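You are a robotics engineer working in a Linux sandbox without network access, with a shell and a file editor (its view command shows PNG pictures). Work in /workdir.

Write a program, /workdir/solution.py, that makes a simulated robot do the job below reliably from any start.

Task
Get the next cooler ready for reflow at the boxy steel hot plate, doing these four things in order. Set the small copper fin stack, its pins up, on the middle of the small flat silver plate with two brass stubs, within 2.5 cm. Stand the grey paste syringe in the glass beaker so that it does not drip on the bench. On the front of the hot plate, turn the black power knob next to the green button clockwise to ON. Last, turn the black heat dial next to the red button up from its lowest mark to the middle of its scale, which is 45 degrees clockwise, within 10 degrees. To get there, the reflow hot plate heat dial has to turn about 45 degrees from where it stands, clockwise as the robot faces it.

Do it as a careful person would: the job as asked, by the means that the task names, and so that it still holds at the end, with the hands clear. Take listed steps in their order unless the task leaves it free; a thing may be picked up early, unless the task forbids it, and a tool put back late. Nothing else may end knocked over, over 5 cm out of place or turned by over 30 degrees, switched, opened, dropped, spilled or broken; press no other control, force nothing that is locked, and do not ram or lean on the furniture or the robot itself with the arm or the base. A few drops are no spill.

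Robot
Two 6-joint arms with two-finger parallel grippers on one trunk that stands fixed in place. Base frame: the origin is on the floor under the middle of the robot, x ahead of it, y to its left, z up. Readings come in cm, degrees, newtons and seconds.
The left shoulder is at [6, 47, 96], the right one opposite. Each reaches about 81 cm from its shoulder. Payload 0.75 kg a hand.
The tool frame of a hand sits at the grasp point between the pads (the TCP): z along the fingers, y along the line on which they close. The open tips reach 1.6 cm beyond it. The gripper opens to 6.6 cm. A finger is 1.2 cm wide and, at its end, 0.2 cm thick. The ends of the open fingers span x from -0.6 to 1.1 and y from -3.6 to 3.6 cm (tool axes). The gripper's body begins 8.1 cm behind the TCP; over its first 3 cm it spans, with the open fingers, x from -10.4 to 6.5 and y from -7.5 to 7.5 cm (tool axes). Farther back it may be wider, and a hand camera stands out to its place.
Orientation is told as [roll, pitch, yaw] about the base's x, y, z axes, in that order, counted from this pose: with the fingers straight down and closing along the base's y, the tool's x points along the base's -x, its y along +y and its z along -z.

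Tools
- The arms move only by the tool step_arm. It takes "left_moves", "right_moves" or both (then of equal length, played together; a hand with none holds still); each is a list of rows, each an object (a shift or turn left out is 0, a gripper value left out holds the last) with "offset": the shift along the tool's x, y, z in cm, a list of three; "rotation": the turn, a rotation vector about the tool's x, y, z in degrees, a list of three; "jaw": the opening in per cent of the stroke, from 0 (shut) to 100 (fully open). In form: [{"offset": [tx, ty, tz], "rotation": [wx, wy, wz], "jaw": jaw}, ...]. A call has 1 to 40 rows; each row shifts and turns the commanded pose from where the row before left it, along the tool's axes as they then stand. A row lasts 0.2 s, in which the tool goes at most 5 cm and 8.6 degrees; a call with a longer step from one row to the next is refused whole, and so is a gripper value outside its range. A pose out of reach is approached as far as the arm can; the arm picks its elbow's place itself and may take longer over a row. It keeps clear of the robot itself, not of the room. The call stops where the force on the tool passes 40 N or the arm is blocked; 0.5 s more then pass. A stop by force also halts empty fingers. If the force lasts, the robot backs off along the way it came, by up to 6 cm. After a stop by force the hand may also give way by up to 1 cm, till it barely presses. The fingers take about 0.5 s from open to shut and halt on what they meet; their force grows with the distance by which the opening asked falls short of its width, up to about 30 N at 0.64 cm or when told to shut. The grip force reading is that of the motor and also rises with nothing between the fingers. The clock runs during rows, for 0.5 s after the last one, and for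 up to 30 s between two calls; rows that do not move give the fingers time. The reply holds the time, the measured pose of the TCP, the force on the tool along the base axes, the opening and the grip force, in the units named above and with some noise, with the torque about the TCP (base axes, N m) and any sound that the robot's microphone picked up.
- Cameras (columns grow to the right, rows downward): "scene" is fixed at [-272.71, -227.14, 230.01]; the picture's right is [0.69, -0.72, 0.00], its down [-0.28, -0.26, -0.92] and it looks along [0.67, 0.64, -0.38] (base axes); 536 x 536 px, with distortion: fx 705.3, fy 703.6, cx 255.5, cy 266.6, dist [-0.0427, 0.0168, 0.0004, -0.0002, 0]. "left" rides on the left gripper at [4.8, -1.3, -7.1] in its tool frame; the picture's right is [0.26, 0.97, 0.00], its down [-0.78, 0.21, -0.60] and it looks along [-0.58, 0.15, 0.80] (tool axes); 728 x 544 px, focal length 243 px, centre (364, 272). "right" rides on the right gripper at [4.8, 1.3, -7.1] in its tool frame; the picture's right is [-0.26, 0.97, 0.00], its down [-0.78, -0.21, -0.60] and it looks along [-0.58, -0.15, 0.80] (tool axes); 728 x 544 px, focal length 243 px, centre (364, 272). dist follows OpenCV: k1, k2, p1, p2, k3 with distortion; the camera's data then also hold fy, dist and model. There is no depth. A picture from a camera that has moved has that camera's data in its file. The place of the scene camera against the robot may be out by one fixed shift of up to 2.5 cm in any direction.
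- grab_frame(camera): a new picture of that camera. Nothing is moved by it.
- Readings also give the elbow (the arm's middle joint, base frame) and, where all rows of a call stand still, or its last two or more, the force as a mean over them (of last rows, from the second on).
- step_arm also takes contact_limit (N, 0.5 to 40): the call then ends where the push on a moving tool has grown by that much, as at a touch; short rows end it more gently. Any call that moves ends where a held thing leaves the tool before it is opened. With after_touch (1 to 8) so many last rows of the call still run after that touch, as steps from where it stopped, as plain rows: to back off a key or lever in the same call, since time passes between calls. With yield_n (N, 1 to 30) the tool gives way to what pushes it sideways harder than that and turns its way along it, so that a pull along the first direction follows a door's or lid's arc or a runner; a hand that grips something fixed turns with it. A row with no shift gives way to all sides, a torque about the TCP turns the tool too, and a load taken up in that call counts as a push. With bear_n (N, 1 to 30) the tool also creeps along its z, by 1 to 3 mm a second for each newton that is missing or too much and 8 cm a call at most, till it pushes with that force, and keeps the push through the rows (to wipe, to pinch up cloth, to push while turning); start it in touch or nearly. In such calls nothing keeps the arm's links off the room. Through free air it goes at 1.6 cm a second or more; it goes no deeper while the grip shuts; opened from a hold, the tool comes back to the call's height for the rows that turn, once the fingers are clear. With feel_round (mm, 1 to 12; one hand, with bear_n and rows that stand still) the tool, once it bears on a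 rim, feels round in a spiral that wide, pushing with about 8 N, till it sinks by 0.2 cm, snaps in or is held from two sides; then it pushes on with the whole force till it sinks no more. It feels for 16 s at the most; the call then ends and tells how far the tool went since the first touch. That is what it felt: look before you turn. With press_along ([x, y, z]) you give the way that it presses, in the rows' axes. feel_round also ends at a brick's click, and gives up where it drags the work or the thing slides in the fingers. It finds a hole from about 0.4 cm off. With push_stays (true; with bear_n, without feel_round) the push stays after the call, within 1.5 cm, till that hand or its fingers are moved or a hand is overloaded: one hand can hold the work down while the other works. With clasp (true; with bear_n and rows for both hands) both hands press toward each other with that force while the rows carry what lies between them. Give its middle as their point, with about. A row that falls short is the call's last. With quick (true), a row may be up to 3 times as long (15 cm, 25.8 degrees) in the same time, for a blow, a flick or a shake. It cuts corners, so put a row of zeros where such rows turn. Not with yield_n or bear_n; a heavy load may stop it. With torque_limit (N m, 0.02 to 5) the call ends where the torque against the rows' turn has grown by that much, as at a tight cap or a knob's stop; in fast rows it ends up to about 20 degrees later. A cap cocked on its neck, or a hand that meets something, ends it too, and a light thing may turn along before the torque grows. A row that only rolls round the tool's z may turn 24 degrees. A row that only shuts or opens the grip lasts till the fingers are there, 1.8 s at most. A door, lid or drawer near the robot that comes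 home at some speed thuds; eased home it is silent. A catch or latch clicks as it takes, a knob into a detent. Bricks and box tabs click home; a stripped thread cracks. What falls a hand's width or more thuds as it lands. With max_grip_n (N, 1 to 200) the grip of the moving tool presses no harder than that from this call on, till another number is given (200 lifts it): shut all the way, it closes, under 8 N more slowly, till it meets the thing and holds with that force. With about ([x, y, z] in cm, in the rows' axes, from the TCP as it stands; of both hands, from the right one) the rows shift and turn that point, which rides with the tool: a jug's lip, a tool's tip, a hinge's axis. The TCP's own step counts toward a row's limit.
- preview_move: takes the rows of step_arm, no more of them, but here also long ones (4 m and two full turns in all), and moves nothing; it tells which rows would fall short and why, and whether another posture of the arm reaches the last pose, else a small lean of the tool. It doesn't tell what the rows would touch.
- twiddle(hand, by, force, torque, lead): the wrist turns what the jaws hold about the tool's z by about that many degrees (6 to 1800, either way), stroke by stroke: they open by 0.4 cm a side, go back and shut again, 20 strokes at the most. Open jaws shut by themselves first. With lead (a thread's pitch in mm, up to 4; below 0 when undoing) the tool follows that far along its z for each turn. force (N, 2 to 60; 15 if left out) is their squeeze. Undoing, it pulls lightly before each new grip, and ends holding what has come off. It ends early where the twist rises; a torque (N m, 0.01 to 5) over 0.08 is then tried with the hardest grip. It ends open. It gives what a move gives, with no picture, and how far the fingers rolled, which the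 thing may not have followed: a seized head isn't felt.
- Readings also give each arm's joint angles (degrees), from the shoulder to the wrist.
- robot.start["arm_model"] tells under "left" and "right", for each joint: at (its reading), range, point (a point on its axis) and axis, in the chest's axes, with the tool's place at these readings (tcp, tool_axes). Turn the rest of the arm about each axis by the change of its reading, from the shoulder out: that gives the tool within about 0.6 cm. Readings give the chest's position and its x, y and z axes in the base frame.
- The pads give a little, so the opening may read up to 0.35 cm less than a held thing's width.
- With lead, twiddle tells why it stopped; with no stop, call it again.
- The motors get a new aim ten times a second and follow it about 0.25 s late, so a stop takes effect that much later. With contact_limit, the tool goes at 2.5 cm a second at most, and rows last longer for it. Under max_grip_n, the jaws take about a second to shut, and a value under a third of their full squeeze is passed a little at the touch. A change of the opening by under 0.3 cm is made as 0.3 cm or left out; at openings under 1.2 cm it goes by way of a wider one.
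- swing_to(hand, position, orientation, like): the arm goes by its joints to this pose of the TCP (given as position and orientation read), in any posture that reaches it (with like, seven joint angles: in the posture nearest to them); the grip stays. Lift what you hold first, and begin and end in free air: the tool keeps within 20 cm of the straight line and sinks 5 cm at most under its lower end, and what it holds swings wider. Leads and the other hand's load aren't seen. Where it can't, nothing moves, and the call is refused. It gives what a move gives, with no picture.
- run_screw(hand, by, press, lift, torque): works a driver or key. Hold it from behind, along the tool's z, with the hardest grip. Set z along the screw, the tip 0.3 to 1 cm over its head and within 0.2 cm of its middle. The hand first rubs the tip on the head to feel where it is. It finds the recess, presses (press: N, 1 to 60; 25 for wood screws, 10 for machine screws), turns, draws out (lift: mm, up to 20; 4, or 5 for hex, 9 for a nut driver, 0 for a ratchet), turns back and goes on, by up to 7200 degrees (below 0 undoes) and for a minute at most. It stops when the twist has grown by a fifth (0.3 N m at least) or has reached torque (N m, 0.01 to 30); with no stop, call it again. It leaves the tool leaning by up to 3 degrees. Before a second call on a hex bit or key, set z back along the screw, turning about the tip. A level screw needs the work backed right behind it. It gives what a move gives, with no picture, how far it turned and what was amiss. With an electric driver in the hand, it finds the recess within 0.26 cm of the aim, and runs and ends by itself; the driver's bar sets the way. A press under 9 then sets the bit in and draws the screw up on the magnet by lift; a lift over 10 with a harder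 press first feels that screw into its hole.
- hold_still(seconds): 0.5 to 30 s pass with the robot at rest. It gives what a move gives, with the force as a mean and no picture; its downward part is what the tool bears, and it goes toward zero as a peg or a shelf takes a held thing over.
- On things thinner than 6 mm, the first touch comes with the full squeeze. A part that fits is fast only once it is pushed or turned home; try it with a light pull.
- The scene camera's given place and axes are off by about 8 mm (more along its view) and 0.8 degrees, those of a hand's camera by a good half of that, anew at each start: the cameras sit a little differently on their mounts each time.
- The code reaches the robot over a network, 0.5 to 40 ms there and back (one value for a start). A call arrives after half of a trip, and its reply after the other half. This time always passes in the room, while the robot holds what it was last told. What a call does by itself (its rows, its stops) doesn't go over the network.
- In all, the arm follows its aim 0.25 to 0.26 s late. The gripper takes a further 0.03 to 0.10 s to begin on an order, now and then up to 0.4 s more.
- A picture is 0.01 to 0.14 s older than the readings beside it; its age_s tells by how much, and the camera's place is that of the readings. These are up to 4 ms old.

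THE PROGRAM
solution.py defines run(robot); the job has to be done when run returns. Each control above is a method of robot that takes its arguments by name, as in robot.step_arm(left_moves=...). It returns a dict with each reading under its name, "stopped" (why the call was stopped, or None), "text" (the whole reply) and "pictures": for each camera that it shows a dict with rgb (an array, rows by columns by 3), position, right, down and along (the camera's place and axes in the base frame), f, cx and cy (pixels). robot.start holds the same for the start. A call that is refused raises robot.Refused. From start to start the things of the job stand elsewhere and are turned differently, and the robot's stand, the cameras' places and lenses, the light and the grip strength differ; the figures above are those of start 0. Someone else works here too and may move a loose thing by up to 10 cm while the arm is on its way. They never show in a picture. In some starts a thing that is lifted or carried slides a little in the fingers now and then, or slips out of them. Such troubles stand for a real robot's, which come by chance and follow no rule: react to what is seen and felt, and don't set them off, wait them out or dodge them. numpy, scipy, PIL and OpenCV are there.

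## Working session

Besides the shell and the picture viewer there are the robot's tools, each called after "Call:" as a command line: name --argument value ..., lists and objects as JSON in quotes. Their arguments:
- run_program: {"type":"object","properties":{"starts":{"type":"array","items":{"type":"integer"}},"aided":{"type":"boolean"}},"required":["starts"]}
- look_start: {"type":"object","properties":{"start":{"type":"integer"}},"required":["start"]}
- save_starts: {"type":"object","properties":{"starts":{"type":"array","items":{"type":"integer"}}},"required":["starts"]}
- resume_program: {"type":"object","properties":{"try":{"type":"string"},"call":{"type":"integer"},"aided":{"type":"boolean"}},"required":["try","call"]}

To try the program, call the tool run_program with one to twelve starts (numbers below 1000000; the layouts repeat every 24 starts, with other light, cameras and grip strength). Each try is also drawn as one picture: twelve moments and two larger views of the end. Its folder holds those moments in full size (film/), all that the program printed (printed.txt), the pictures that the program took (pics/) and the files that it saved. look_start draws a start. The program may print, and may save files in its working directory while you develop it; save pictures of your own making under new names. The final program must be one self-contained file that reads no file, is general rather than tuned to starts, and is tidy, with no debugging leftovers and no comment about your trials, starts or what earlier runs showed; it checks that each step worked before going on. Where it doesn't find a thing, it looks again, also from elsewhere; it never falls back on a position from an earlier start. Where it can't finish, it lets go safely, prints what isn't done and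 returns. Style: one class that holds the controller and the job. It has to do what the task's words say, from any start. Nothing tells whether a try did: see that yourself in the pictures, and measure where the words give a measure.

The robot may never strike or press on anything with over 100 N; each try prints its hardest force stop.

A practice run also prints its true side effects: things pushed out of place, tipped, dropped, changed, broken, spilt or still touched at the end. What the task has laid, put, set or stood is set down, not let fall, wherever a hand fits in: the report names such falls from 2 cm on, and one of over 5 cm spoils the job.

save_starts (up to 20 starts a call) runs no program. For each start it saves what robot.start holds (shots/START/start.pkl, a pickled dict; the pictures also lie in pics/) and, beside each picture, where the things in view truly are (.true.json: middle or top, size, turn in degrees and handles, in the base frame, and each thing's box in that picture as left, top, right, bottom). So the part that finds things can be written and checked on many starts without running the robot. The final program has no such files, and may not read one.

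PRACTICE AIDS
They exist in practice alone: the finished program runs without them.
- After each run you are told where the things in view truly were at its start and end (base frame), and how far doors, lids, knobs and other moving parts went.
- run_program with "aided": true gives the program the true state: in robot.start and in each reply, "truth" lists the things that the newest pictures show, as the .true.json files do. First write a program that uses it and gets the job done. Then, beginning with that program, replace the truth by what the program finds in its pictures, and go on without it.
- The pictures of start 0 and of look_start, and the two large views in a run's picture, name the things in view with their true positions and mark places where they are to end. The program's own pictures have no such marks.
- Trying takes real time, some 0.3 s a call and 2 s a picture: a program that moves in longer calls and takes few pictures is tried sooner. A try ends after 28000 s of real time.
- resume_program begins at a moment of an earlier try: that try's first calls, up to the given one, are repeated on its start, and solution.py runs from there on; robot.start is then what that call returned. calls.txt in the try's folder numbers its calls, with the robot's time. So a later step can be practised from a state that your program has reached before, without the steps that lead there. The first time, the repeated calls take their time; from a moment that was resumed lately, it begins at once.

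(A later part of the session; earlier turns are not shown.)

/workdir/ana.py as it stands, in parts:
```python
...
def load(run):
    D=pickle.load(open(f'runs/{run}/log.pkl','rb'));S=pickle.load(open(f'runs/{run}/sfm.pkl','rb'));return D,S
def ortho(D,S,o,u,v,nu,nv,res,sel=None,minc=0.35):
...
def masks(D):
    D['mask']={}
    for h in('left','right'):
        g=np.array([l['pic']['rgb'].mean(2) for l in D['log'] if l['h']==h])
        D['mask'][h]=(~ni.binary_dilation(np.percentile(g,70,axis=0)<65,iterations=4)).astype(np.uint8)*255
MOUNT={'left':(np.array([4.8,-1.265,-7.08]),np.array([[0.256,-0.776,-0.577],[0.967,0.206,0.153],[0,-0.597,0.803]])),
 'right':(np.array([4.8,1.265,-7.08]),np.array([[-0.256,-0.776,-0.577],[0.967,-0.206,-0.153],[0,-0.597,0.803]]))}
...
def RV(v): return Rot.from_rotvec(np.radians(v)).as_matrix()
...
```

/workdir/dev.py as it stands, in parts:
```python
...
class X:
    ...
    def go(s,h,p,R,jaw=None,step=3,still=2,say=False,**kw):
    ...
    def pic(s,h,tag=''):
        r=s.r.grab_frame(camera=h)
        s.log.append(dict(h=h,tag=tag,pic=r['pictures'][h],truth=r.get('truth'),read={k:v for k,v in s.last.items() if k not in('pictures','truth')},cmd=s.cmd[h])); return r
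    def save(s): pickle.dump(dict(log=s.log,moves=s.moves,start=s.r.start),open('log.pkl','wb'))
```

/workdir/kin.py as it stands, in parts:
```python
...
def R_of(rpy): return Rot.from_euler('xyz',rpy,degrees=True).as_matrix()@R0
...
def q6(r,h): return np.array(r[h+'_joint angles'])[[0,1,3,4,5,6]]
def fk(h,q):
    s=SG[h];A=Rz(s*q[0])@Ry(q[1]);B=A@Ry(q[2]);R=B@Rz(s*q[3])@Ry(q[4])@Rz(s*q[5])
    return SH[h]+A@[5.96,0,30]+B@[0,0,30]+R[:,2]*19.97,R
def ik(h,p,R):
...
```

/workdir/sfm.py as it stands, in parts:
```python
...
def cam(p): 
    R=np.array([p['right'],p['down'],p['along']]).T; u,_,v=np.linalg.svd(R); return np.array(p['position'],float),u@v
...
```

View /workdir/tmp/a.png

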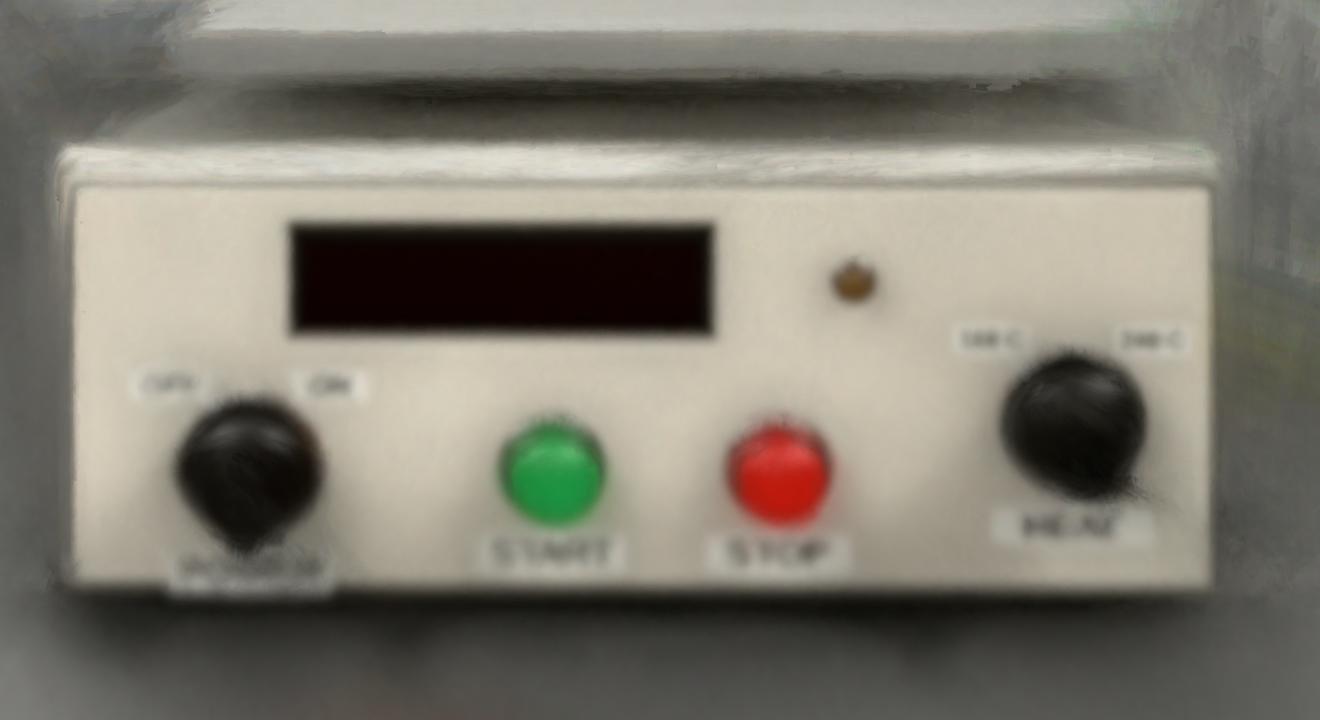

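View /workdir/tmp/b.png

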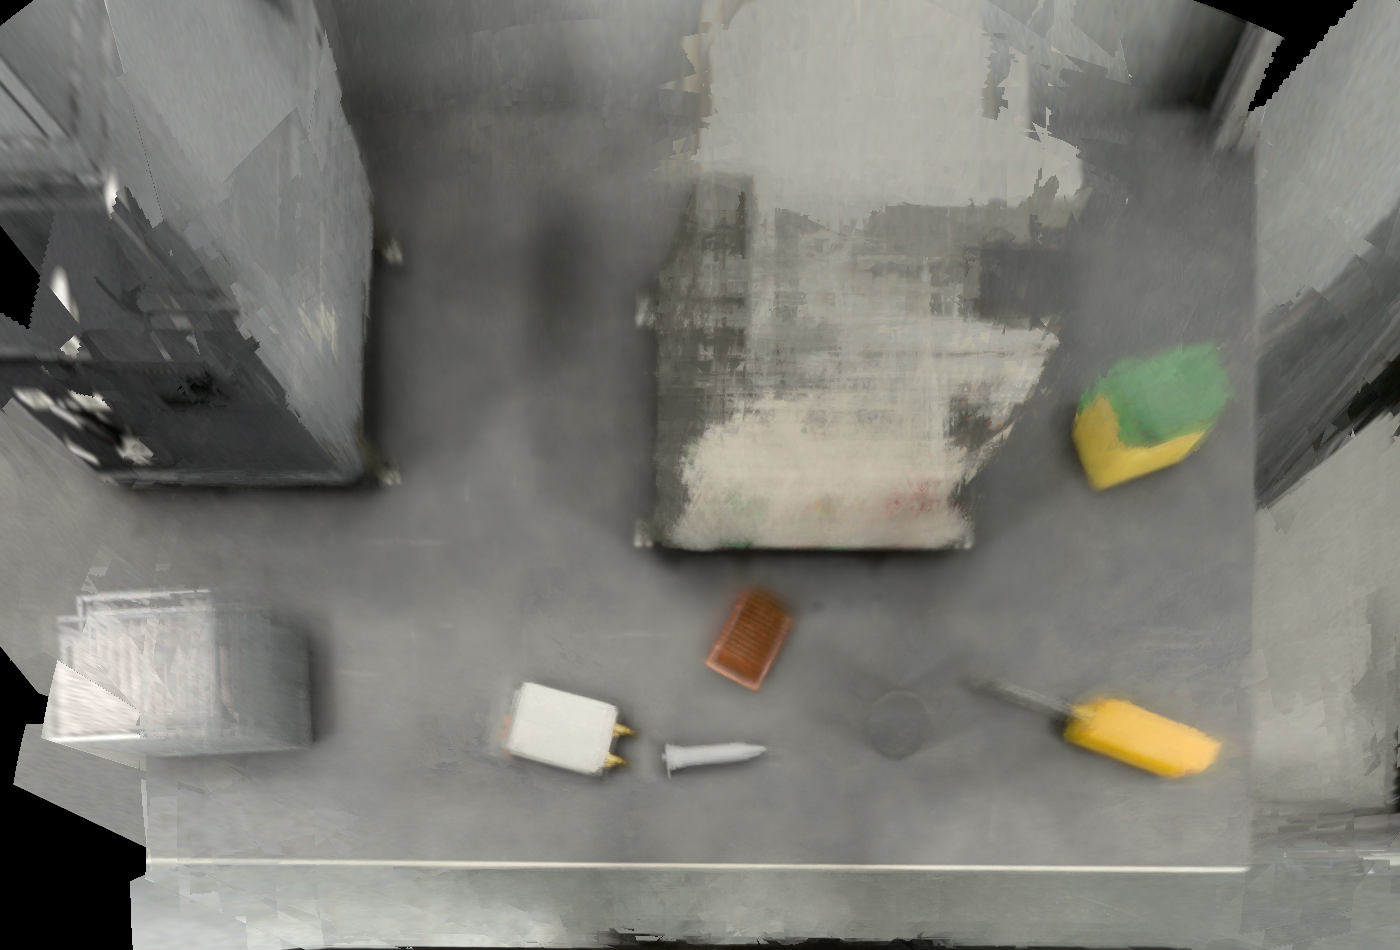

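```bash
cd /workdir; cat > solution.py <<'E'
import sys; sys.path.insert(0,'/workdir')
from dev import *
def run(robot):
    x=X(robot)
    x.go('left',[38,22,108],[0,0,0])
    x.go('right',[36,-30,108],[0,0,0])
    for j in (100,80,60,40,20,0,100):
        x.go('right',[36,-30,108],[0,0,0],jaw=j,still=5); x.pic('right',f'jaw{j}')
    x.go('right',[38,-16,108],[0,-5,60])
    x.go('right',[38,-13,108],[0,-35,100])
    for yaw in (0,-45,-90,-135,-90,0,45,90):
        x.go('left',[38,12,108],[0,0,yaw]); x.pic('right',f'yaw{yaw}')
    for yaw in (90,45,0,-45,-90):
        x.go('left',[38,12,108],[0,0,yaw],jaw=0,still=4); x.pic('right',f'shut{yaw}')
    x.save()
E
```

```text
(no output)
```

Call:
run_program --starts '[13]'

```text
start 13: the program ran to its end; ended at 56 s after 44 calls; force stops 0; side effects: none; picture: runs/005_start13/film.png
truly, at the start (base frame, cm): pasted fin stack middle [50.3, 0.3, 86.1], turned 153.0 degrees; dull cold plate middle [41.0, 17.5, 85.7], turned -104.0 degrees; paste syringe middle [39.0, 3.3, 85.9], turned -85.0 degrees; glass beaker middle [42.3, -14.5, 89.7], turned -104.0 degrees; reflow hot plate power switch middle [56.8, 4.8, 89.8], turned to 0.0 degrees (shut 0.0, open 90.0); reflow hot plate heat dial middle [56.8, -15.8, 91.0], turned to 0.0 degrees (shut 0.0, open 90.0); reflow hot plate stop button middle [57.3, -8.4, 89.8], slid to -0.0 (shut 0.0, open 0.4); reflow hot plate start button middle [57.3, -2.8, 89.8], slid to -0.0 (shut 0.0, open 0.4); contact thermometer middle [42.5, -31.8, 86.2], turned 70.0 degrees
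truly, at the end (base frame, cm): pasted fin stack middle [50.3, 0.3, 86.1], turned 153.0 degrees; dull cold plate middle [41.0, 17.5, 85.7], turned -104.0 degrees; paste syringe middle [39.0, 3.3, 85.9], turned -85.0 degrees; glass beaker middle [42.3, -14.5, 89.7], turned -104.0 degrees; reflow hot plate power switch middle [56.8, 4.8, 89.8], turned to 0.0 degrees (shut 0.0, open 90.0); reflow hot plate heat dial middle [56.8, -15.8, 91.0], turned to 0.0 degrees (shut 0.0, open 90.0); reflow hot plate stop button middle [57.3, -8.4, 89.8], slid to -0.0 (shut 0.0, open 0.4); reflow hot plate start button middle [57.3, -2.8, 89.8], slid to -0.0 (shut 0.0, open 0.4); contact thermometer middle [42.5, -31.8, 86.2], turned 70.0 degrees
truly, parts that move: reflow hot plate power switch turns from 0 (shut) to 90 (open) degrees: 0 at the start, 0 to 0 on the way, 0 at the end; reflow hot plate heat dial turns from 0 (shut) to 90 (open) degrees: 0 at the start, 0 to 0 on the way, 0 at the end; reflow hot plate stop button slides from 0 (shut) to 4 (open) mm: -0 at the start, -0 to -0 on the way, -0 at the end; reflow hot plate start button slides from 0 (shut) to 4 (open) mm: -0 at the start, -0 to -0 on the way, -0 at the end; fume extractor filter door turns from 0 (shut) to 110 (open) degrees: 0 at the start, 0 to 0 on the way, 0 at the end
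```

```bash
cd /workdir; ls runs; python - <<'E'
import pickle,glob,cv2,numpy as np
D=pickle.load(open(glob.glob('runs/005*/log.pkl')[0],'rb'))
L={l['tag']:l for l in D['log']}
print([(l['tag'],l['read']['right_grip_width'],l['read']['right_finger_force']) for l in D['log'][:7]])
ims=[]
for t in ['yaw0','yaw-45','yaw-90','yaw45','yaw90','shut0','shut-90','shut90']:
    im=cv2.rotate(L[t]['pic']['rgb'][:,:,::-1].copy(),cv2.ROTATE_180)[160:440,250:500]
    im=(255*(im/255.)**.6).astype('u1');ims.append(cv2.resize(im,None,fx=1.5,fy=1.5))
cv2.imwrite('tmp/a.png',np.vstack([np.hstack(ims[:4]),np.hstack(ims[4:])]))
E
```

```text
003_start0
004_start13
004_start5
004_start7
005_start13
[('jaw100', 6.6, 0.0), ('jaw80', 5.3, 0.1), ('jaw60', 4.0, 0.0), ('jaw40', 2.6, 0.1), ('jaw20', 1.29, 0.0), ('jaw0', 0.0, 25.8), ('jaw100', 6.6, 0.0)]
```

View /workdir/tmp/a.png

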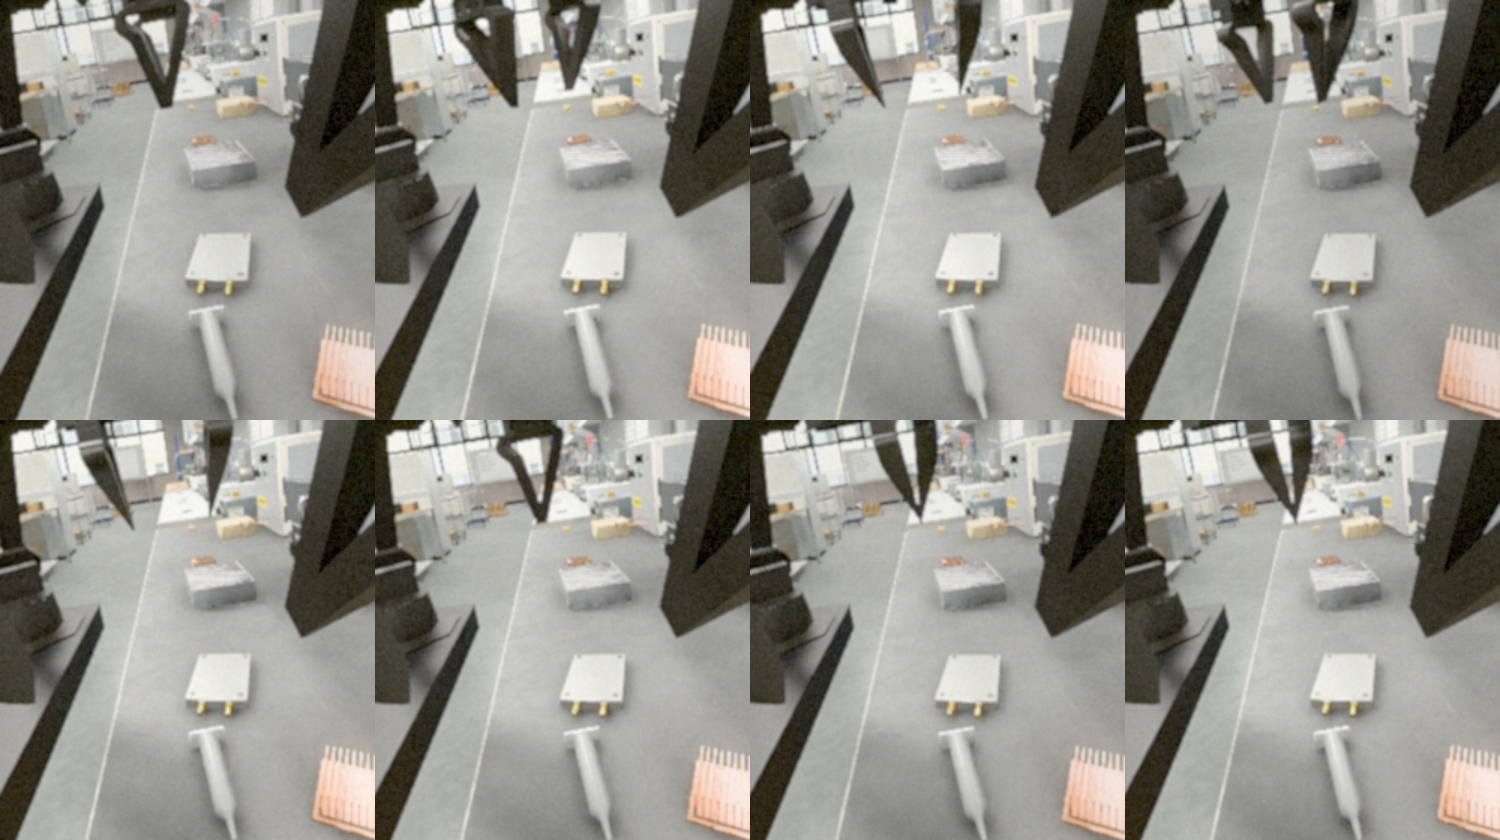

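```bash
cd /workdir; cat >> ana.py <<'E'
def truecam(l,cal):
    h=l['h'];a=cal[:12] if h=='left' else cal[12:]
    C0,Q0=cam(l['pic']);R=Q0@MOUNT[h][1].T;p,R=fk(h,ik(h,C0-R@MOUNT[h][0],R)+a[:6]);return p+R@(MOUNT[h][0]+a[6:9]),R@MOUNT[h][1]@RV(a[9:12])
def rect(rgb,C,Q,o,u,v,w,hh,res,gam=.6,grid=1):
    U,V=np.meshgrid(np.arange(int(w/res))*res,np.arange(int(hh/res))*res);P=np.array(o)+U[...,None]*np.array(u)+V[...,None]*np.array(v)
    Y=(P-C)@Q;im=cv2.remap(rgb[:,:,::-1],(Y[...,0]/Y[...,2]*243.1+363.5).astype('f4'),(Y[...,1]/Y[...,2]*243.1+271.5).astype('f4'),cv2.INTER_CUBIC)
    im=(255*(im/255.)**gam).astype('u1')
    if grid:
        for a in np.arange(0,w,grid):
            for b in np.arange(0,hh,grid): cv2.circle(im,(int(round(a/res)),int(round(b/res))),1+(round(a/grid)%5==0 and round(b/grid)%5==0),(0,0,255),-1)
    return im
E
python - <<'E'
from ana import *
D=pickle.load(open('runs/005_start13/log.pkl','rb'));cal=pickle.load(open('runs/004_start13/sfm2.pkl','rb'))['cal']
L={l['tag']:l for l in D['log']};ims=[]
for t,u in [('shut0',[1,0,0]),('shut-90',[0,1,0]),('yaw-90',[0,1,0])]:
    l=L[t];C,Q=truecam(l,cal);p,R=fk('left',q6(l['read'],'left')+cal[:6]);print(R.T@(C-p))
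    u=np.array(u);ims.append(rect(l['pic']['rgb'],C,Q,p+R@(-15*u+[0,0,-25]),R@u,R[:,2],25,29,.05,.5))
cv2.imwrite('tmp/a.png',np.hstack(ims))
ims=[cv2.rotate((255*(L[t]['pic']['rgb'][:,:,::-1]/255.)**.5).astype('u1'),cv2.ROTATE_180) for t in('jaw100','jaw40')]
cv2.imwrite('tmp/b.png',np.hstack(ims))
E
```

```text
[ -0.96 -32.24  -3.02]
[-32.27   0.89  -3.19]
[-32.26   1.23  -2.96]
```

View /workdir/tmp/a.png

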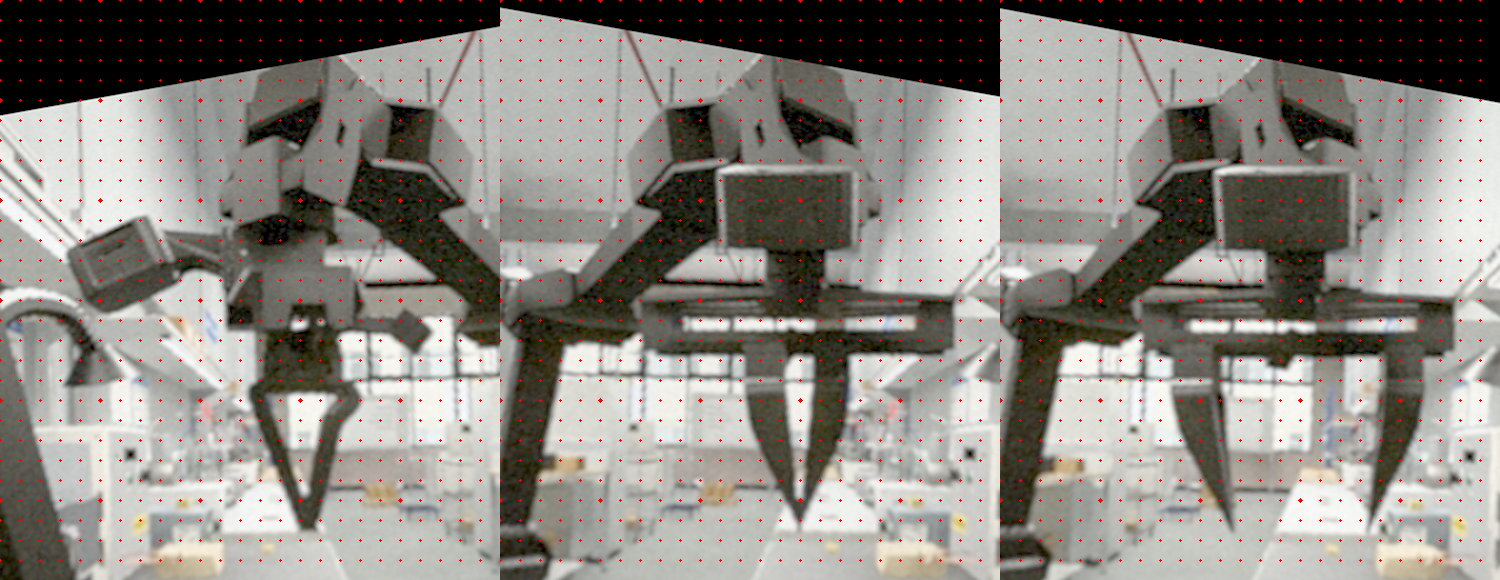

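```bash
cd /workdir; cat > meas.py <<'E'
from ana import *
F=243.1;C0=np.array([363.5,271.5])
def proj(C,Q,P):
    Y=(P-C)@Q;return Y[...,:2]/np.maximum(Y[...,2:],.5)*F+C0
def samp(img,p): return cv2.remap(img,p[...,0].astype('f4'),p[...,1].astype('f4'),cv2.INTER_LINEAR)
def search(img,free,p,n,reach,pol=1):
    t=np.arange(-reach-1,reach+1.01,.5);S=p[:,None]+t[None,:,None]*n[:,None];v=samp(img,S)
    g=(v[:,2:]-v[:,:-2]);g=g*np.reshape(pol,(-1,1)) if np.any(pol) else abs(g);ok=(samp(free,S)>.99).all(1)
    k=g[:,1:-1].argmax(1)+1;i=np.arange(len(k));a,b,c=g[i,k-1],g[i,k],g[i,k+1]
    d=t[k+1]+.5*np.clip(.5*(a-c)/np.minimum(a-2*b+c,-1e-6),-1,1)
    return d,b*(ok&(k>1)&(k<g.shape[1]-2))
def views(run,sel=None):
    D=pickle.load(open(f'runs/{run}/log.pkl','rb'));S=pickle.load(open(f'runs/{run}/sfm2.pkl','rb'));masks(D);V=[]
    for i,l in enumerate(D['log']):
        if S['cnt'][i]<45: continue
        V.append(dict(C=S['C'][i],Q=S['Q'][i],rgb=l['pic']['rgb'],g=cv2.GaussianBlur(cv2.cvtColor(l['pic']['rgb'],cv2.COLOR_RGB2GRAY).astype('f4'),(0,0),.7),free=D['mask'][l['h']].astype('f4')/255 if not V or V[-1]['h']!=l['h'] else V[-1]['free'],h=l['h']))
    return V,{t['name']:t for t in D['start']['truth']}
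def linefit(V,a,b,side,reaches=(6,4,3,2,2),cond=None,thr=4):
    """shift of the axis-parallel edge a-b in its two cross directions; side: direction of the brighter side"""
    a=np.array(a,float);b=np.array(b,float);t=(b-a)/np.linalg.norm(b-a);ax=np.linalg.svd(t[None])[2][1:];x=np.zeros(2)
    for r in reaches:
        J=[];R=[]
        for v in V:
            if cond and not cond(v['C']): continue
            P=a+np.linspace(.1,.9,12)[:,None]*(b-a)+x@ax;p=proj(v['C'],v['Q'],P);d=proj(v['C'],v['Q'],P+t*.1)-p
            n=np.c_[-d[:,1],d[:,0]]/(1e-9+np.linalg.norm(d,axis=1)[:,None]);n*=np.sign(((proj(v['C'],v['Q'],P+.1*np.array(side))-p)*n).sum(1))[:,None]
            e,s=search(v['g'],v['free'],p,n,r);g=s>thr
            J.append(np.stack([((proj(v['C'],v['Q'],P+.01*u)-p)*n).sum(1)*100 for u in ax],1)[g]);R.append(e[g])
        J=np.vstack(J);R=np.concatenate(R);o=least_squares(lambda d:J@d-R,[0,0],loss='cauchy',f_scale=r/5);x+=o.x
    return a+x@ax,len(R),np.median(abs(o.fun))
E
python - <<'E'
from meas import *
for run in['004_start13','004_start7','004_start5']:
    V,T=views(run);H=np.array(T['reflow hot plate power switch']['pivot'])+[0,-9.8,-4.8];print(run)
    for name,a,b,side in[('disp top',[0,8.8,11.2],[0,-1.8,11.2],[0,0,1]),('disp bot',[0,8.8,8.4],[0,-1.8,8.4],[0,0,-1]),('disp l',[0,8.6,8.4],[0,8.6,11],[0,1,0]),('disp r',[0,-2,8.4],[0,-2,11],[0,-1,0]),
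      ('pan bot',[0,6,2],[0,-14,2],[0,0,1]),('pan l',[0,14.1,2],[0,14.1,11],[0,-1,0]),('pan r',[0,-14.4,2],[0,-14.4,11],[0,1,0]),
      ('top front up',[2,12,16],[2,-12,16],[0,0,1]),('top front low',[2,12,14.8],[2,-12,14.8],[0,0,1]),('top l',[2,13,16],[20,13,16],[0,-1,0]),('top r',[2,-13,16],[20,-13,16],[0,1,0]),('top back',[22,12,16],[22,-12,16],[-1,0,0]),
      ('bench',[-29.4,60,0],[-29.4,-40,0],[-1,0,0]),('bench2',[-30,60,0],[-30,-40,0],[1,0,0])]:
        p,n,e=linefit(V,H+a,H+b,side);print('  ',name,p-H,n,round(e,2))
E
```

```text
004_start13
   disp top [ 0.12  8.8  11.16] 622 0.14
   disp bot [0.13 8.8  8.35] 654 0.15
   disp l [0.12 8.58 8.4 ] 624 0.14
   disp r [ 0.03 -2.02  8.4 ] 592 0.16
   pan bot [0.19 6.   1.93] 683 0.15
   pan l [ 0.33 14.02  2.  ] 642 0.17
   pan r [  0.06 -14.44   2.  ] 500 0.2
   top front up [ 2.28 12.   15.15] 558 0.17
   top front low [ 2.34 12.   13.98] 562 0.21
   top l [ 2.   12.77 15.34] 571 0.31
   top r [  2.   -13.19  15.47] 415 0.33
   top back [25.78 12.   15.66] 540 0.14
   bench [-29.27  60.     0.09] 177 0.77
   bench2 [-29.78  60.    -0.72] 158 0.82
004_start7
   disp top [ 0.26  8.8  10.64] 586 0.12
   disp bot [0.19 8.8  7.77] 638 0.14
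   disp l [0.21 8.8  8.4 ] 635 0.19
   disp r [ 0.23 -1.97  8.4 ] 570 0.16
   pan bot [0.31 6.   1.35] 717 0.13
   pan l [ 0.39 14.19  2.  ] 620 0.14
   pan r [  0.28 -14.38   2.  ] 599 0.17
   top front up [ 2.47 12.   14.62] 527 0.14
   top front low [ 2.47 12.   14.62] 527 0.14
   top l [ 2.   12.98 14.71] 543 0.21
   top r [  2.   -13.1   14.79] 430 0.28
   top back [26.31 12.   14.81] 480 0.15
   bench [-29.35  60.    -0.35] 307 0.42
   bench2 [-29.78  60.    -0.7 ] 280 0.48
004_start5
   disp top [ 0.18  8.8  11.32] 553 0.24
   disp bot [-0.23  8.8   7.53] 605 0.33
   disp l [-0.19  9.34  8.4 ] 589 0.14
   disp r [-0.21 -1.4   8.4 ] 514 0.22
   pan bot [-0.02  6.    1.12] 588 0.23
   pan l [-0.2  14.72  2.  ] 590 0.16
   pan r [  0.13 -13.79   2.  ] 492 0.2
   top front up [ 3.31 12.   15.76] 5 0.18
   top front low [ 2.2  12.   14.31] 549 0.25
   top l [ 2.   13.63 14.44] 545 0.32
   top r [  2.   -12.94  15.73] 108 0.78
   top back [25.89 12.   14.42] 535 0.22
   bench [-29.63  60.     0.38] 111 0.85
   bench2 [-30.3   60.    -0.76] 113 0.91
```

```bash
cd /workdir; cat > fing.py <<'E'
from meas import *
V=[]
for s in range(24):
    d=pickle.load(open(f'shots/{s}/start.pkl','rb'))
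    for h in SH: V.append(dict(h=h,rgb=d['pictures'][h]['rgb'],w=6.6,id=len(V)))
D=pickle.load(open('runs/005_start13/log.pkl','rb'))
for l in D['log'][1:4]: V.append(dict(h='right',rgb=l['pic']['rgb'],w=l['read']['right_grip_width'],id=27))
for v in V:
    g=cv2.GaussianBlur(cv2.cvtColor(v['rgb'],cv2.COLOR_RGB2GRAY).astype('f4'),(0,0),.7);v['g']=np.clip(g,35,130);v['free']=np.ones_like(g)
M0=np.array([-1.75,.55,-3,  -.2,0.03,1.55, .9,.05,1.55, 1.35,.5,-.5])
def pix(v,m,M):
    C=MOUNT[v['h']][0]+m[:3];Q=MOUNT[v['h']][1]@RV(m[3:]);out=[];nn=[]
    for s in(1,-1):
        K=(M.reshape(4,3)+[0,v['w']/2,0])*[1,s,1];k=proj(C,Q,K);c=k.mean(0)
        for i,n in((0,10),(1,5),(2,8)):
            p=proj(C,Q,K[i]+np.linspace(.12,.88,n)[:,None]*(K[i+1]-K[i]));d=k[i+1]-k[i];u=np.array([-d[1],d[0]])/np.linalg.norm(d);u*=np.sign(u@(p.mean(0)-c));out.append(p);nn+=[u]*n
    return np.vstack(out),np.array(nn)
m=np.zeros((48,6));M=M0.copy()
for v in V[:48]:
    best=-1e9
    for t in np.stack(np.meshgrid(*[np.arange(-1.2,1.21,.2)]*3),-1).reshape(-1,3)[::2]:
        p,n=pix(v,np.r_[t,0,0,0],M);sc=np.clip(samp(v['g'],(p+4*n)[None])-samp(v['g'],(p-4*n)[None]),-30,30).sum()-5*t@t
        if sc>best: best=sc;m[v['id'],:3]=t
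for r in(12,8,6,4,3,3):
    J=[];R=[]
    for v in V:
        i=v['id'];p,n=pix(v,m[i],M);e,s=search(v['g'],v['free'],p,n,r);g=s>4;j=np.zeros((len(p),12+288))
        for k in range(12): j[:,k]=((pix(v,m[i],M+np.eye(12)[k]*.01)[0]-p)*n).sum(1)*100
        for k in range(6): j[:,12+6*i+k]=((pix(v,m[i]+np.eye(6)[k]*.01,M)[0]-p)*n).sum(1)*100
        J.append(j[g]);R.append(e[g])
    J=np.vstack(J);R=np.concatenate(R);P=1/np.r_[[.5,.3,.01,.2,.05,.05,.2,.1,.05,.5,.5,.01],np.tile([.4]*3+[.3]*3,48)]**2;x0=np.r_[M-M0,m.ravel()];d=np.zeros(300)
    for it in range(8):
        w=1/(1+((J@d-R)/(r/5))**2);d=np.linalg.solve((J.T*w)@J+np.diag(P),(J.T*w)@R-P*x0)
    M+=d[:12];m+=d[12:].reshape(48,6);print(r,len(R),np.median(abs(J@d-R)),M)
print(m.mean(0),m.std(0));print(m[[10,11,14,15,26,27]])
ims=[]
for v in [V[i] for i in(0,1,8,9,19,50)]:
    im=(255*(v['rgb'][:,:,::-1]/255.)**.6).astype('u1')
    for p in pix(v,m[v['id']],M)[0]: cv2.circle(im,tuple(np.round(p).astype(int)),1,(0,0,255),-1)
    ims.append(im[150:450,130:600])
cv2.imwrite('tmp/a.png',np.vstack([np.hstack(ims[:3]),np.hstack(ims[3:])]))
E
time python fing.py
```

```text
12 2314 0.18239236484597848 [-1.76  0.43 -3.   -0.13  0.    1.54  0.86  0.03  1.59  1.27  0.88 -0.5 ]
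8 2305 0.1511596721644623 [-1.75  0.43 -3.   -0.14 -0.    1.53  0.86  0.03  1.6   1.24  1.09 -0.5 ]
6 2306 0.1491608272330988 [-1.74  0.43 -3.   -0.14  0.    1.53  0.86  0.03  1.6   1.24  1.1  -0.5 ]
4 2296 0.14298453632014357 [-1.74  0.43 -3.   -0.14  0.    1.53  0.86  0.03  1.6   1.24  1.1  -0.5 ]
3 2289 0.14218753025929184 [-1.74  0.43 -3.   -0.14  0.    1.53  0.86  0.03  1.59  1.23  1.12 -0.5 ]
3 2289 0.14137721922530963 [-1.75  0.43 -3.   -0.14 -0.    1.53  0.86  0.03  1.59  1.23  1.11 -0.5 ]
[-0.    0.02 -0.04  0.01  0.02 -0.03] [0.41 0.28 0.4  0.05 0.09 0.22]
[[-0.74 -0.03  0.16 -0.04  0.03  0.03]
 [-0.29 -0.25  0.59  0.1  -0.07  0.32]
 [ 0.1   0.12  0.21  0.03  0.11 -0.04]
 [ 0.03  0.2  -0.12  0.04 -0.    0.39]
 [-0.07  0.27  0.34  0.11  0.05 -0.26]
 [-0.44 -0.23  0.41  0.11  0.1  -0.13]]
real	0m25.357s
user	0m25.218s
sys	0m1.479s
```

View /workdir/tmp/a.png

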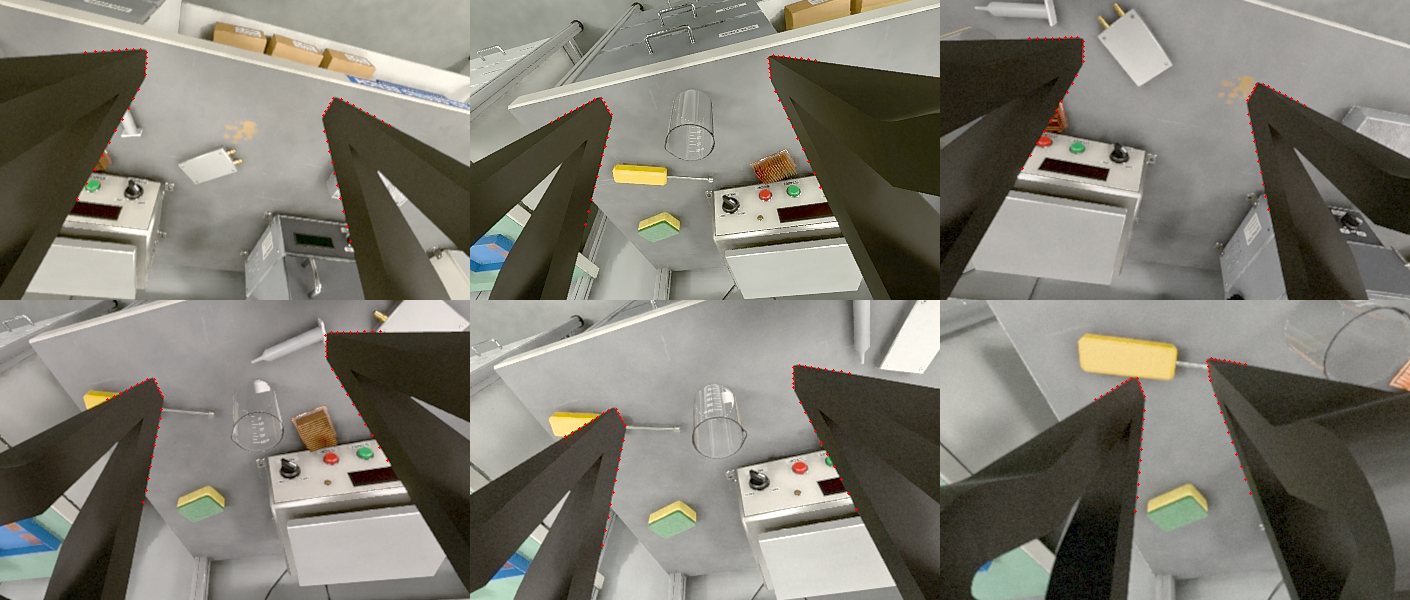

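```bash
cd /workdir; python - <<'E'
from meas import *
run='004_start7'
D=pickle.load(open(f'runs/{run}/log.pkl','rb'));S=pickle.load(open(f'runs/{run}/sfm2.pkl','rb'));masks(D)
S['C']=S['C']-[0.3,-0.08,-0.27]
T={t['name']:t for t in D['start']['truth']}
def tile(o,u,v,w,h,res=.03,near=14,minc=.5):
    c=np.array(o);sel=np.argsort(np.linalg.norm(S['C']-c,axis=1))[:near]
    im=ortho(D,S,c-np.array(u)*w/2-np.array(v)*h/2,u,v,int(w/res),int(h/res),res,sel=list(sel),minc=minc)[:,:,::-1].copy()
    for a in np.arange(0,w+.1,1):
        for b in np.arange(0,h+.1,1): cv2.circle(im,(int(round(a/res)),int(round(b/res))),1+(a==w/2 or b==h/2),(255,0,0),-1)
    return im
ims=[]
for n,z in[('pasted fin stack',87.3),('pasted fin stack',85.3),('dull cold plate',86.4),('paste syringe',85.9),('glass beaker',94.5),('glass beaker',85.2)]:
    t=T[n];R=Rz(t['yaw']);ims.append(tile([*t['centre'][:2],z],R[:,0],-R[:,1],14,10))
k=np.array(T['reflow hot plate power switch']['pivot']);row=[]
for dx in(0,-.8,-1.6,-2.2,-2.6,-3.0,-3.4):
    im=tile(k+[dx,0,0],[0,-1,0],[0,0,-1],6,6,near=20,minc=.4);row.append((255*(im/255.)**.5).astype('u1'))
a=np.vstack([np.hstack(ims[:3]),np.hstack(ims[3:])]);row=np.hstack(row)[:,:a.shape[1]]
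cv2.imwrite('tmp/a.png',np.vstack([a,row]))
E
```

```text
(no output)
```

View /workdir/tmp/a.png

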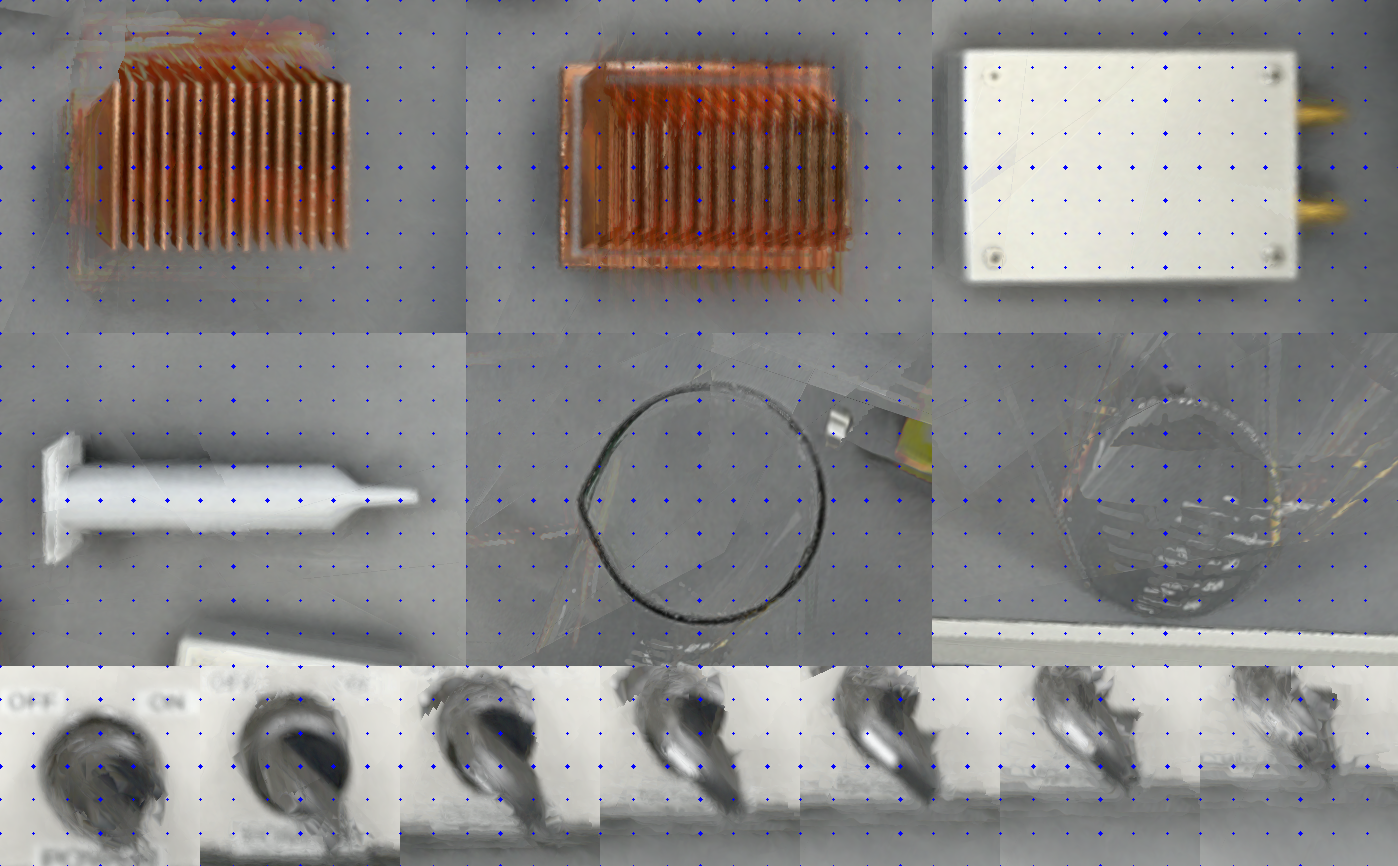

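```bash
cd /workdir; cat > solution.py <<'E'
import sys; sys.path.insert(0,'/workdir')
from dev import *
np.set_printoptions(precision=2,suppress=True,linewidth=170)
def run(robot):
    x=X(robot);out=open('out.txt','w');h='right'
    P=lambda *a:print(*a,file=out,flush=True)
    x.go('left',[25,50,115],[0,0,0])
    for p,o in(([52,-12,104],[0,-25,10]),([38,-32,100],[0,0,0])):
        x.go(h,p,o);q=ik(h,np.array(p,float),R_of(o))
        x.go(h,*fk(h,q-3));x.go(h,*fk(h,q),still=0);q0=q6(x.last,h);P('err',q0-q)
        for k in list(range(1,11))+list(range(9,-1,-1)):
            x.go(h,*fk(h,q-.3*k),still=0);P(round(-.3*k,1),q6(x.last,h)-q0,x.last['right_ft_force'])
        robot.hold_still(seconds=5);x.go(h,*fk(h,q));P('held',q6(x.last,h)-q0)
    x.go(h,[36,-36,90],[0,0,0],jaw=0);x.go(h,[36,-36,88],[0,0,0]);P(x.last['right_position'],x.last['right_ft_force'])
    r=robot.step_arm(right_moves=[{'offset':[0,0,.25]}]*16,contact_limit=4);P(r['text'][:420])
    for k in range(3):
        r=robot.step_arm(right_moves=[{}]*3);P('still',r['right_position'],r['right_mean force'])
    for k in range(6):
        r=robot.step_arm(right_moves=[{'offset':[0,0,.4]},{},{}]);P('down',r['right_position'],r['right_mean force'])
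    for k in range(10):
        r=robot.step_arm(right_moves=[{'offset':[0,0,-.5]},{},{}]);P('up',r['right_position'],r['right_mean force'])
    r=robot.step_arm(right_moves=[{}]*10,bear_n=4);P(r['text'][:420])
    r=robot.step_arm(right_moves=[{'offset':[0,0,-2]}]*3);P(r['right_position'])
E
```

```text
(no output)
```

Call:
run_program --starts '[3]' --aided true

```text
start 3: the program ran to its end; ended at 86 s after 75 calls; force stops 1, the hardest at 48 N; side effects: none; picture: runs/006_start3/film.png
truly, at the start (base frame, cm): pasted fin stack middle [51.8, -3.8, 86.1], turned 134.0 degrees; dull cold plate middle [44.1, 20.8, 85.7], turned 15.0 degrees; paste syringe middle [32.8, 2.9, 85.9], turned 100.0 degrees; glass beaker middle [31.4, -12.9, 89.7], turned 86.0 degrees; reflow hot plate power switch middle [56.8, 14.8, 89.8], turned to 0.0 degrees (shut 0.0, open 90.0); reflow hot plate heat dial middle [56.8, -5.8, 91.0], turned to 0.0 degrees (shut 0.0, open 90.0); contact thermometer middle [42.5, -27.1, 86.2], turned 70.0 degrees; reflow hot plate start button middle [57.3, 7.2, 89.8], slid to -0.0 (shut 0.0, open 0.4); reflow hot plate stop button middle [57.3, 1.6, 89.8], slid to -0.0 (shut 0.0, open 0.4)
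truly, at the end (base frame, cm): pasted fin stack middle [51.8, -3.8, 86.1], turned 134.0 degrees; dull cold plate middle [44.1, 20.8, 85.7], turned 15.0 degrees; paste syringe middle [32.8, 2.9, 85.9], turned 100.0 degrees; glass beaker middle [31.4, -12.9, 89.7], turned 86.0 degrees; reflow hot plate power switch middle [56.8, 14.8, 89.8], turned to 0.0 degrees (shut 0.0, open 90.0); reflow hot plate heat dial middle [56.8, -5.8, 91.0], turned to 0.0 degrees (shut 0.0, open 90.0); contact thermometer middle [42.6, -27.0, 86.2], turned 71.0 degrees; sponge middle [70.0, -27.0, 86.6]; new filter cartridge middle [45.0, 62.0, 87.0], turned -87.0 degrees; soldering bench solder drawer middle [48.7, -12.4, 63.8], slid to 0.0 (shut 0.0, open 38.4); fume extractor filter door middle [63.2, 59.5, 100.6], turned to 0.0 degrees (shut 0.0, open 110.0); reflow hot plate stop button middle [57.3, 1.6, 89.8], slid to -0.0 (shut 0.0, open 0.4)
truly, parts that move: reflow hot plate power switch turns from 0 (shut) to 90 (open) degrees: 0 at the start, 0 to 0 on the way, 0 at the end; reflow hot plate heat dial turns from 0 (shut) to 90 (open) degrees: 0 at the start, 0 to 0 on the way, 0 at the end; reflow hot plate start button slides from 0 (shut) to 4 (open) mm: -0 at the start, -0 to -0 on the way, -0 at the end; reflow hot plate stop button slides from 0 (shut) to 4 (open) mm: -0 at the start, -0 to -0 on the way, -0 at the end; fume extractor filter door turns from 0 (shut) to 110 (open) degrees: 0 at the start, 0 to 0 on the way, 0 at the end; soldering bench solder drawer slides from 0 (shut) to 384 (open) mm: 0 at the start, 0 to 0 on the way, 0 at the end
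```

```bash
cd /workdir; cat runs/006*/out.txt
```

```text
err [-0.16 -1.25  0.33  0.45 -0.21  0.13]
-0.3 [-0.1  0.1  0.1 -0.1  0.   0. ] [-12.1, -10.0, -4.7]
-0.6 [-0.5  0.1 -0.4 -0.5  0.1 -0.5] [-10.2, -7.3, -3.0]
-0.9 [-0.6  0.1 -1.1 -0.9  0.1 -0.8] [-17.4, -14.5, -9.1]
-1.2 [-1.   0.2 -1.1 -0.9 -0.4 -1.2] [-12.8, -10.2, -6.0]
-1.5 [-1.4  0.2 -1.7 -1.2 -0.6 -1.6] [-12.4, -10.7, -9.0]
-1.8 [-1.6  0.2 -1.9 -1.6 -0.9 -1.8] [-10.5, -7.8, -7.3]
-2.1 [-2.   0.2 -2.5 -1.6 -1.  -2.3] [-7.7, -4.6, -6.2]
-2.4 [-2.4  0.2 -3.1 -1.9 -1.5 -2.7] [-8.5, -6.2, -8.8]
-2.7 [-2.7  0.2 -3.1 -2.3 -2.1 -2.9] [10.4, 9.6, 3.2]
-3.0 [-3.1  0.1 -3.3 -2.5 -2.3 -3.4] [14.5, 12.8, 3.4]
-2.7 [-3.1 -0.1 -3.1 -2.5 -2.5 -3.3] [11.2, 8.1, 1.0]
-2.4 [-2.6 -0.2 -2.8 -2.5 -2.5 -2.8] [14.1, 10.3, 5.3]
-2.1 [-2.3 -0.2 -2.1 -2.1 -2.3 -2.4] [4.8, 2.7, -0.8]
-1.8 [-1.9 -0.2 -1.9 -1.8 -1.8 -2. ] [1.9, 1.3, -0.3]
-1.5 [-1.7 -0.2 -1.4 -1.6 -1.6 -1.6] [2.0, 0.9, 0.7]
-1.2 [-1.4 -0.2 -1.4 -1.1 -1.3 -1.5] [-0.6, -1.5, 1.1]
-0.9 [-1.1 -0.2 -1.3 -1.  -1.  -1.1] [2.8, 1.5, 4.0]
-0.6 [-0.7 -0.1 -0.5 -0.8 -0.7 -0.7] [3.4, 3.8, 8.4]
-0.3 [-0.3  0.   0.  -0.6 -0.6 -0.2] [4.3, 1.7, 6.1]
-0.0 [ 0.1  0.   0.7 -0.3 -0.6  0. ] [2.2, 2.4, 6.5]
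held [ 0.1  0.2  1.1  0.  -0.6  0. ]
err [-0.61 -0.59 -0.61  0.7  -0.3  -0.91]
-0.3 [ 0.   0.2  0.  -0.1  0.2  0.1] [-6.9, -2.8, -1.5]
-0.6 [-0.2  0.2  0.  -0.3  0.  -0.1] [-5.9, -1.6, -2.6]
-0.9 [-0.6  0.2  0.  -0.4 -0.2 -0.4] [-1.8, 0.3, -3.2]
-1.2 [-0.9  0.2 -0.1 -0.8 -0.4 -0.7] [-2.4, 0.0, -7.0]
-1.5 [-1.4  0.2 -0.2 -1.1 -0.9 -1.2] [-0.8, 0.7, -7.4]
-1.8 [-1.5 -0.1 -0.5 -1.4 -1.3 -1.2] [0.1, 1.1, -8.0]
-2.1 [-1.9 -0.3 -0.9 -1.6 -1.5 -1.6] [-0.4, 1.1, -6.4]
-2.4 [-2.2 -0.5 -1.2 -2.  -2.  -2.2] [2.1, 2.2, -4.8]
-2.7 [-2.5 -1.  -1.3 -2.2 -2.4 -2.4] [1.0, 1.5, -6.6]
-3.0 [-2.7 -1.1 -1.7 -2.9 -2.5 -2.6] [0.4, 0.4, -7.1]
-2.7 [-2.8 -1.1 -1.8 -2.6 -2.7 -2.7] [4.4, 1.6, -2.5]
-2.4 [-2.7 -1.1 -1.7 -2.3 -2.6 -2.6] [10.8, 4.5, 4.8]
-2.1 [-2.2 -1.1 -1.4 -2.2 -2.5 -2.1] [9.8, 2.9, 3.1]
-1.8 [-2.  -1.1 -1.2 -1.8 -2.1 -2. ] [6.1, 1.3, 2.0]
-1.5 [-1.5 -1.1 -0.9 -1.7 -1.7 -1.5] [5.7, 1.5, 3.1]
-1.2 [-1.3 -1.1 -0.8 -1.2 -1.1 -1.4] [-1.0, -0.9, 2.0]
-0.9 [-1.  -1.1 -0.3 -1.1 -1.  -1. ] [2.5, -0.1, 5.2]
-0.6 [-0.7 -0.7 -0.1 -0.7 -0.9 -0.4] [1.8, -0.4, 3.8]
-0.3 [-0.5 -0.6  0.4 -0.3 -0.8 -0.2] [1.8, -1.1, 4.1]
-0.0 [ 0.1 -0.2  0.7 -0.2 -0.2  0.3] [-0.6, -1.5, 1.9]
held [ 0.2 -0.1  0.8 -0.1 -0.1  0.4]
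[36.13, -35.78, 88.7] [2.0, 1.3, 7.6]
clock: 61.5
left_position: [24.92, 50.08, 114.74]
left_orientation: [-1.0, 0.2, 0.1]
left_ft_force: [2.1, 0.4, 4.1]
left_torque: [-0.05, 0.34, 0.02]
left_grip_width: 6.61
left_finger_force: 0.0
left_joint angles: [-10.2, -28.6, 0.0, 100.1, 1.0, 109.0, -9.9]
left_elbow: [-2.99, 45.41, 125.2]
right_position: [36.22, -35.75, 86.6]
right_orientation: [1.0, -0.6, 0.0]
right_ft_force: [1.8, 1.3, 2.2]
right_torque: [0.04, -
still [36.21, -35.75, 86.6] [0.97, 1.15, 2.64]
still [36.21, -35.75, 86.6] [1.48, 1.0, 1.43]
still [36.21, -35.75, 86.61] [1.48, 1.08, 1.39]
down [36.23, -35.75, 86.6] [2.27, 0.77, 12.09]
down [36.24, -35.76, 86.59] [0.27, -1.52, 22.22]
down [36.24, -35.77, 86.59] [-3.67, -2.93, 30.16]
down [36.3, -35.63, 86.63] [-6.94, -4.58, 41.09]
down [36.37, -35.64, 86.61] [0.92, 1.61, 11.27]
down [36.39, -35.64, 86.6] [0.8, 0.24, 23.06]
up [36.37, -35.64, 86.61] [-2.39, -1.74, 9.21]
up [36.19, -35.71, 86.65] [-3.98, -0.98, -2.95]
up [35.88, -35.83, 86.65] [-2.62, -1.04, -8.31]
up [35.73, -35.89, 86.87] [-0.49, 0.09, -10.6]
up [35.77, -35.86, 87.37] [-0.55, -0.04, -10.85]
up [35.79, -35.86, 87.95] [-0.81, 0.88, -10.75]
up [35.74, -35.88, 88.48] [-0.63, 0.46, -10.56]
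up [35.71, -35.94, 89.03] [-0.25, 0.74, -10.93]
up [35.81, -35.91, 89.53] [-0.94, 0.95, -10.67]
up [35.78, -35.94, 89.97] [-0.34, -0.12, -10.67]
clock: 85.0
left_position: [24.93, 50.08, 114.7]
left_orientation: [-1.0, 0.2, 0.0]
left_ft_force: [1.1, 0.7, 1.0]
left_mean force: [0.56, 0.09, 0.64]
left_torque: [0.01, 0.1, 0.02]
left_grip_width: 6.61
left_finger_force: 0.1
left_joint angles: [-10.2, -28.6, 0.0, 100.2, 1.0, 108.8, -9.9]
left_elbow: [-2.99, 45.41, 125.2]
right_position: [36.35, -35.75, 89.63]
right_orientation: [1.5, -2.2, 0.0]
right_ft_force: [1.9
[35.65, -36.18, 94.15]
```

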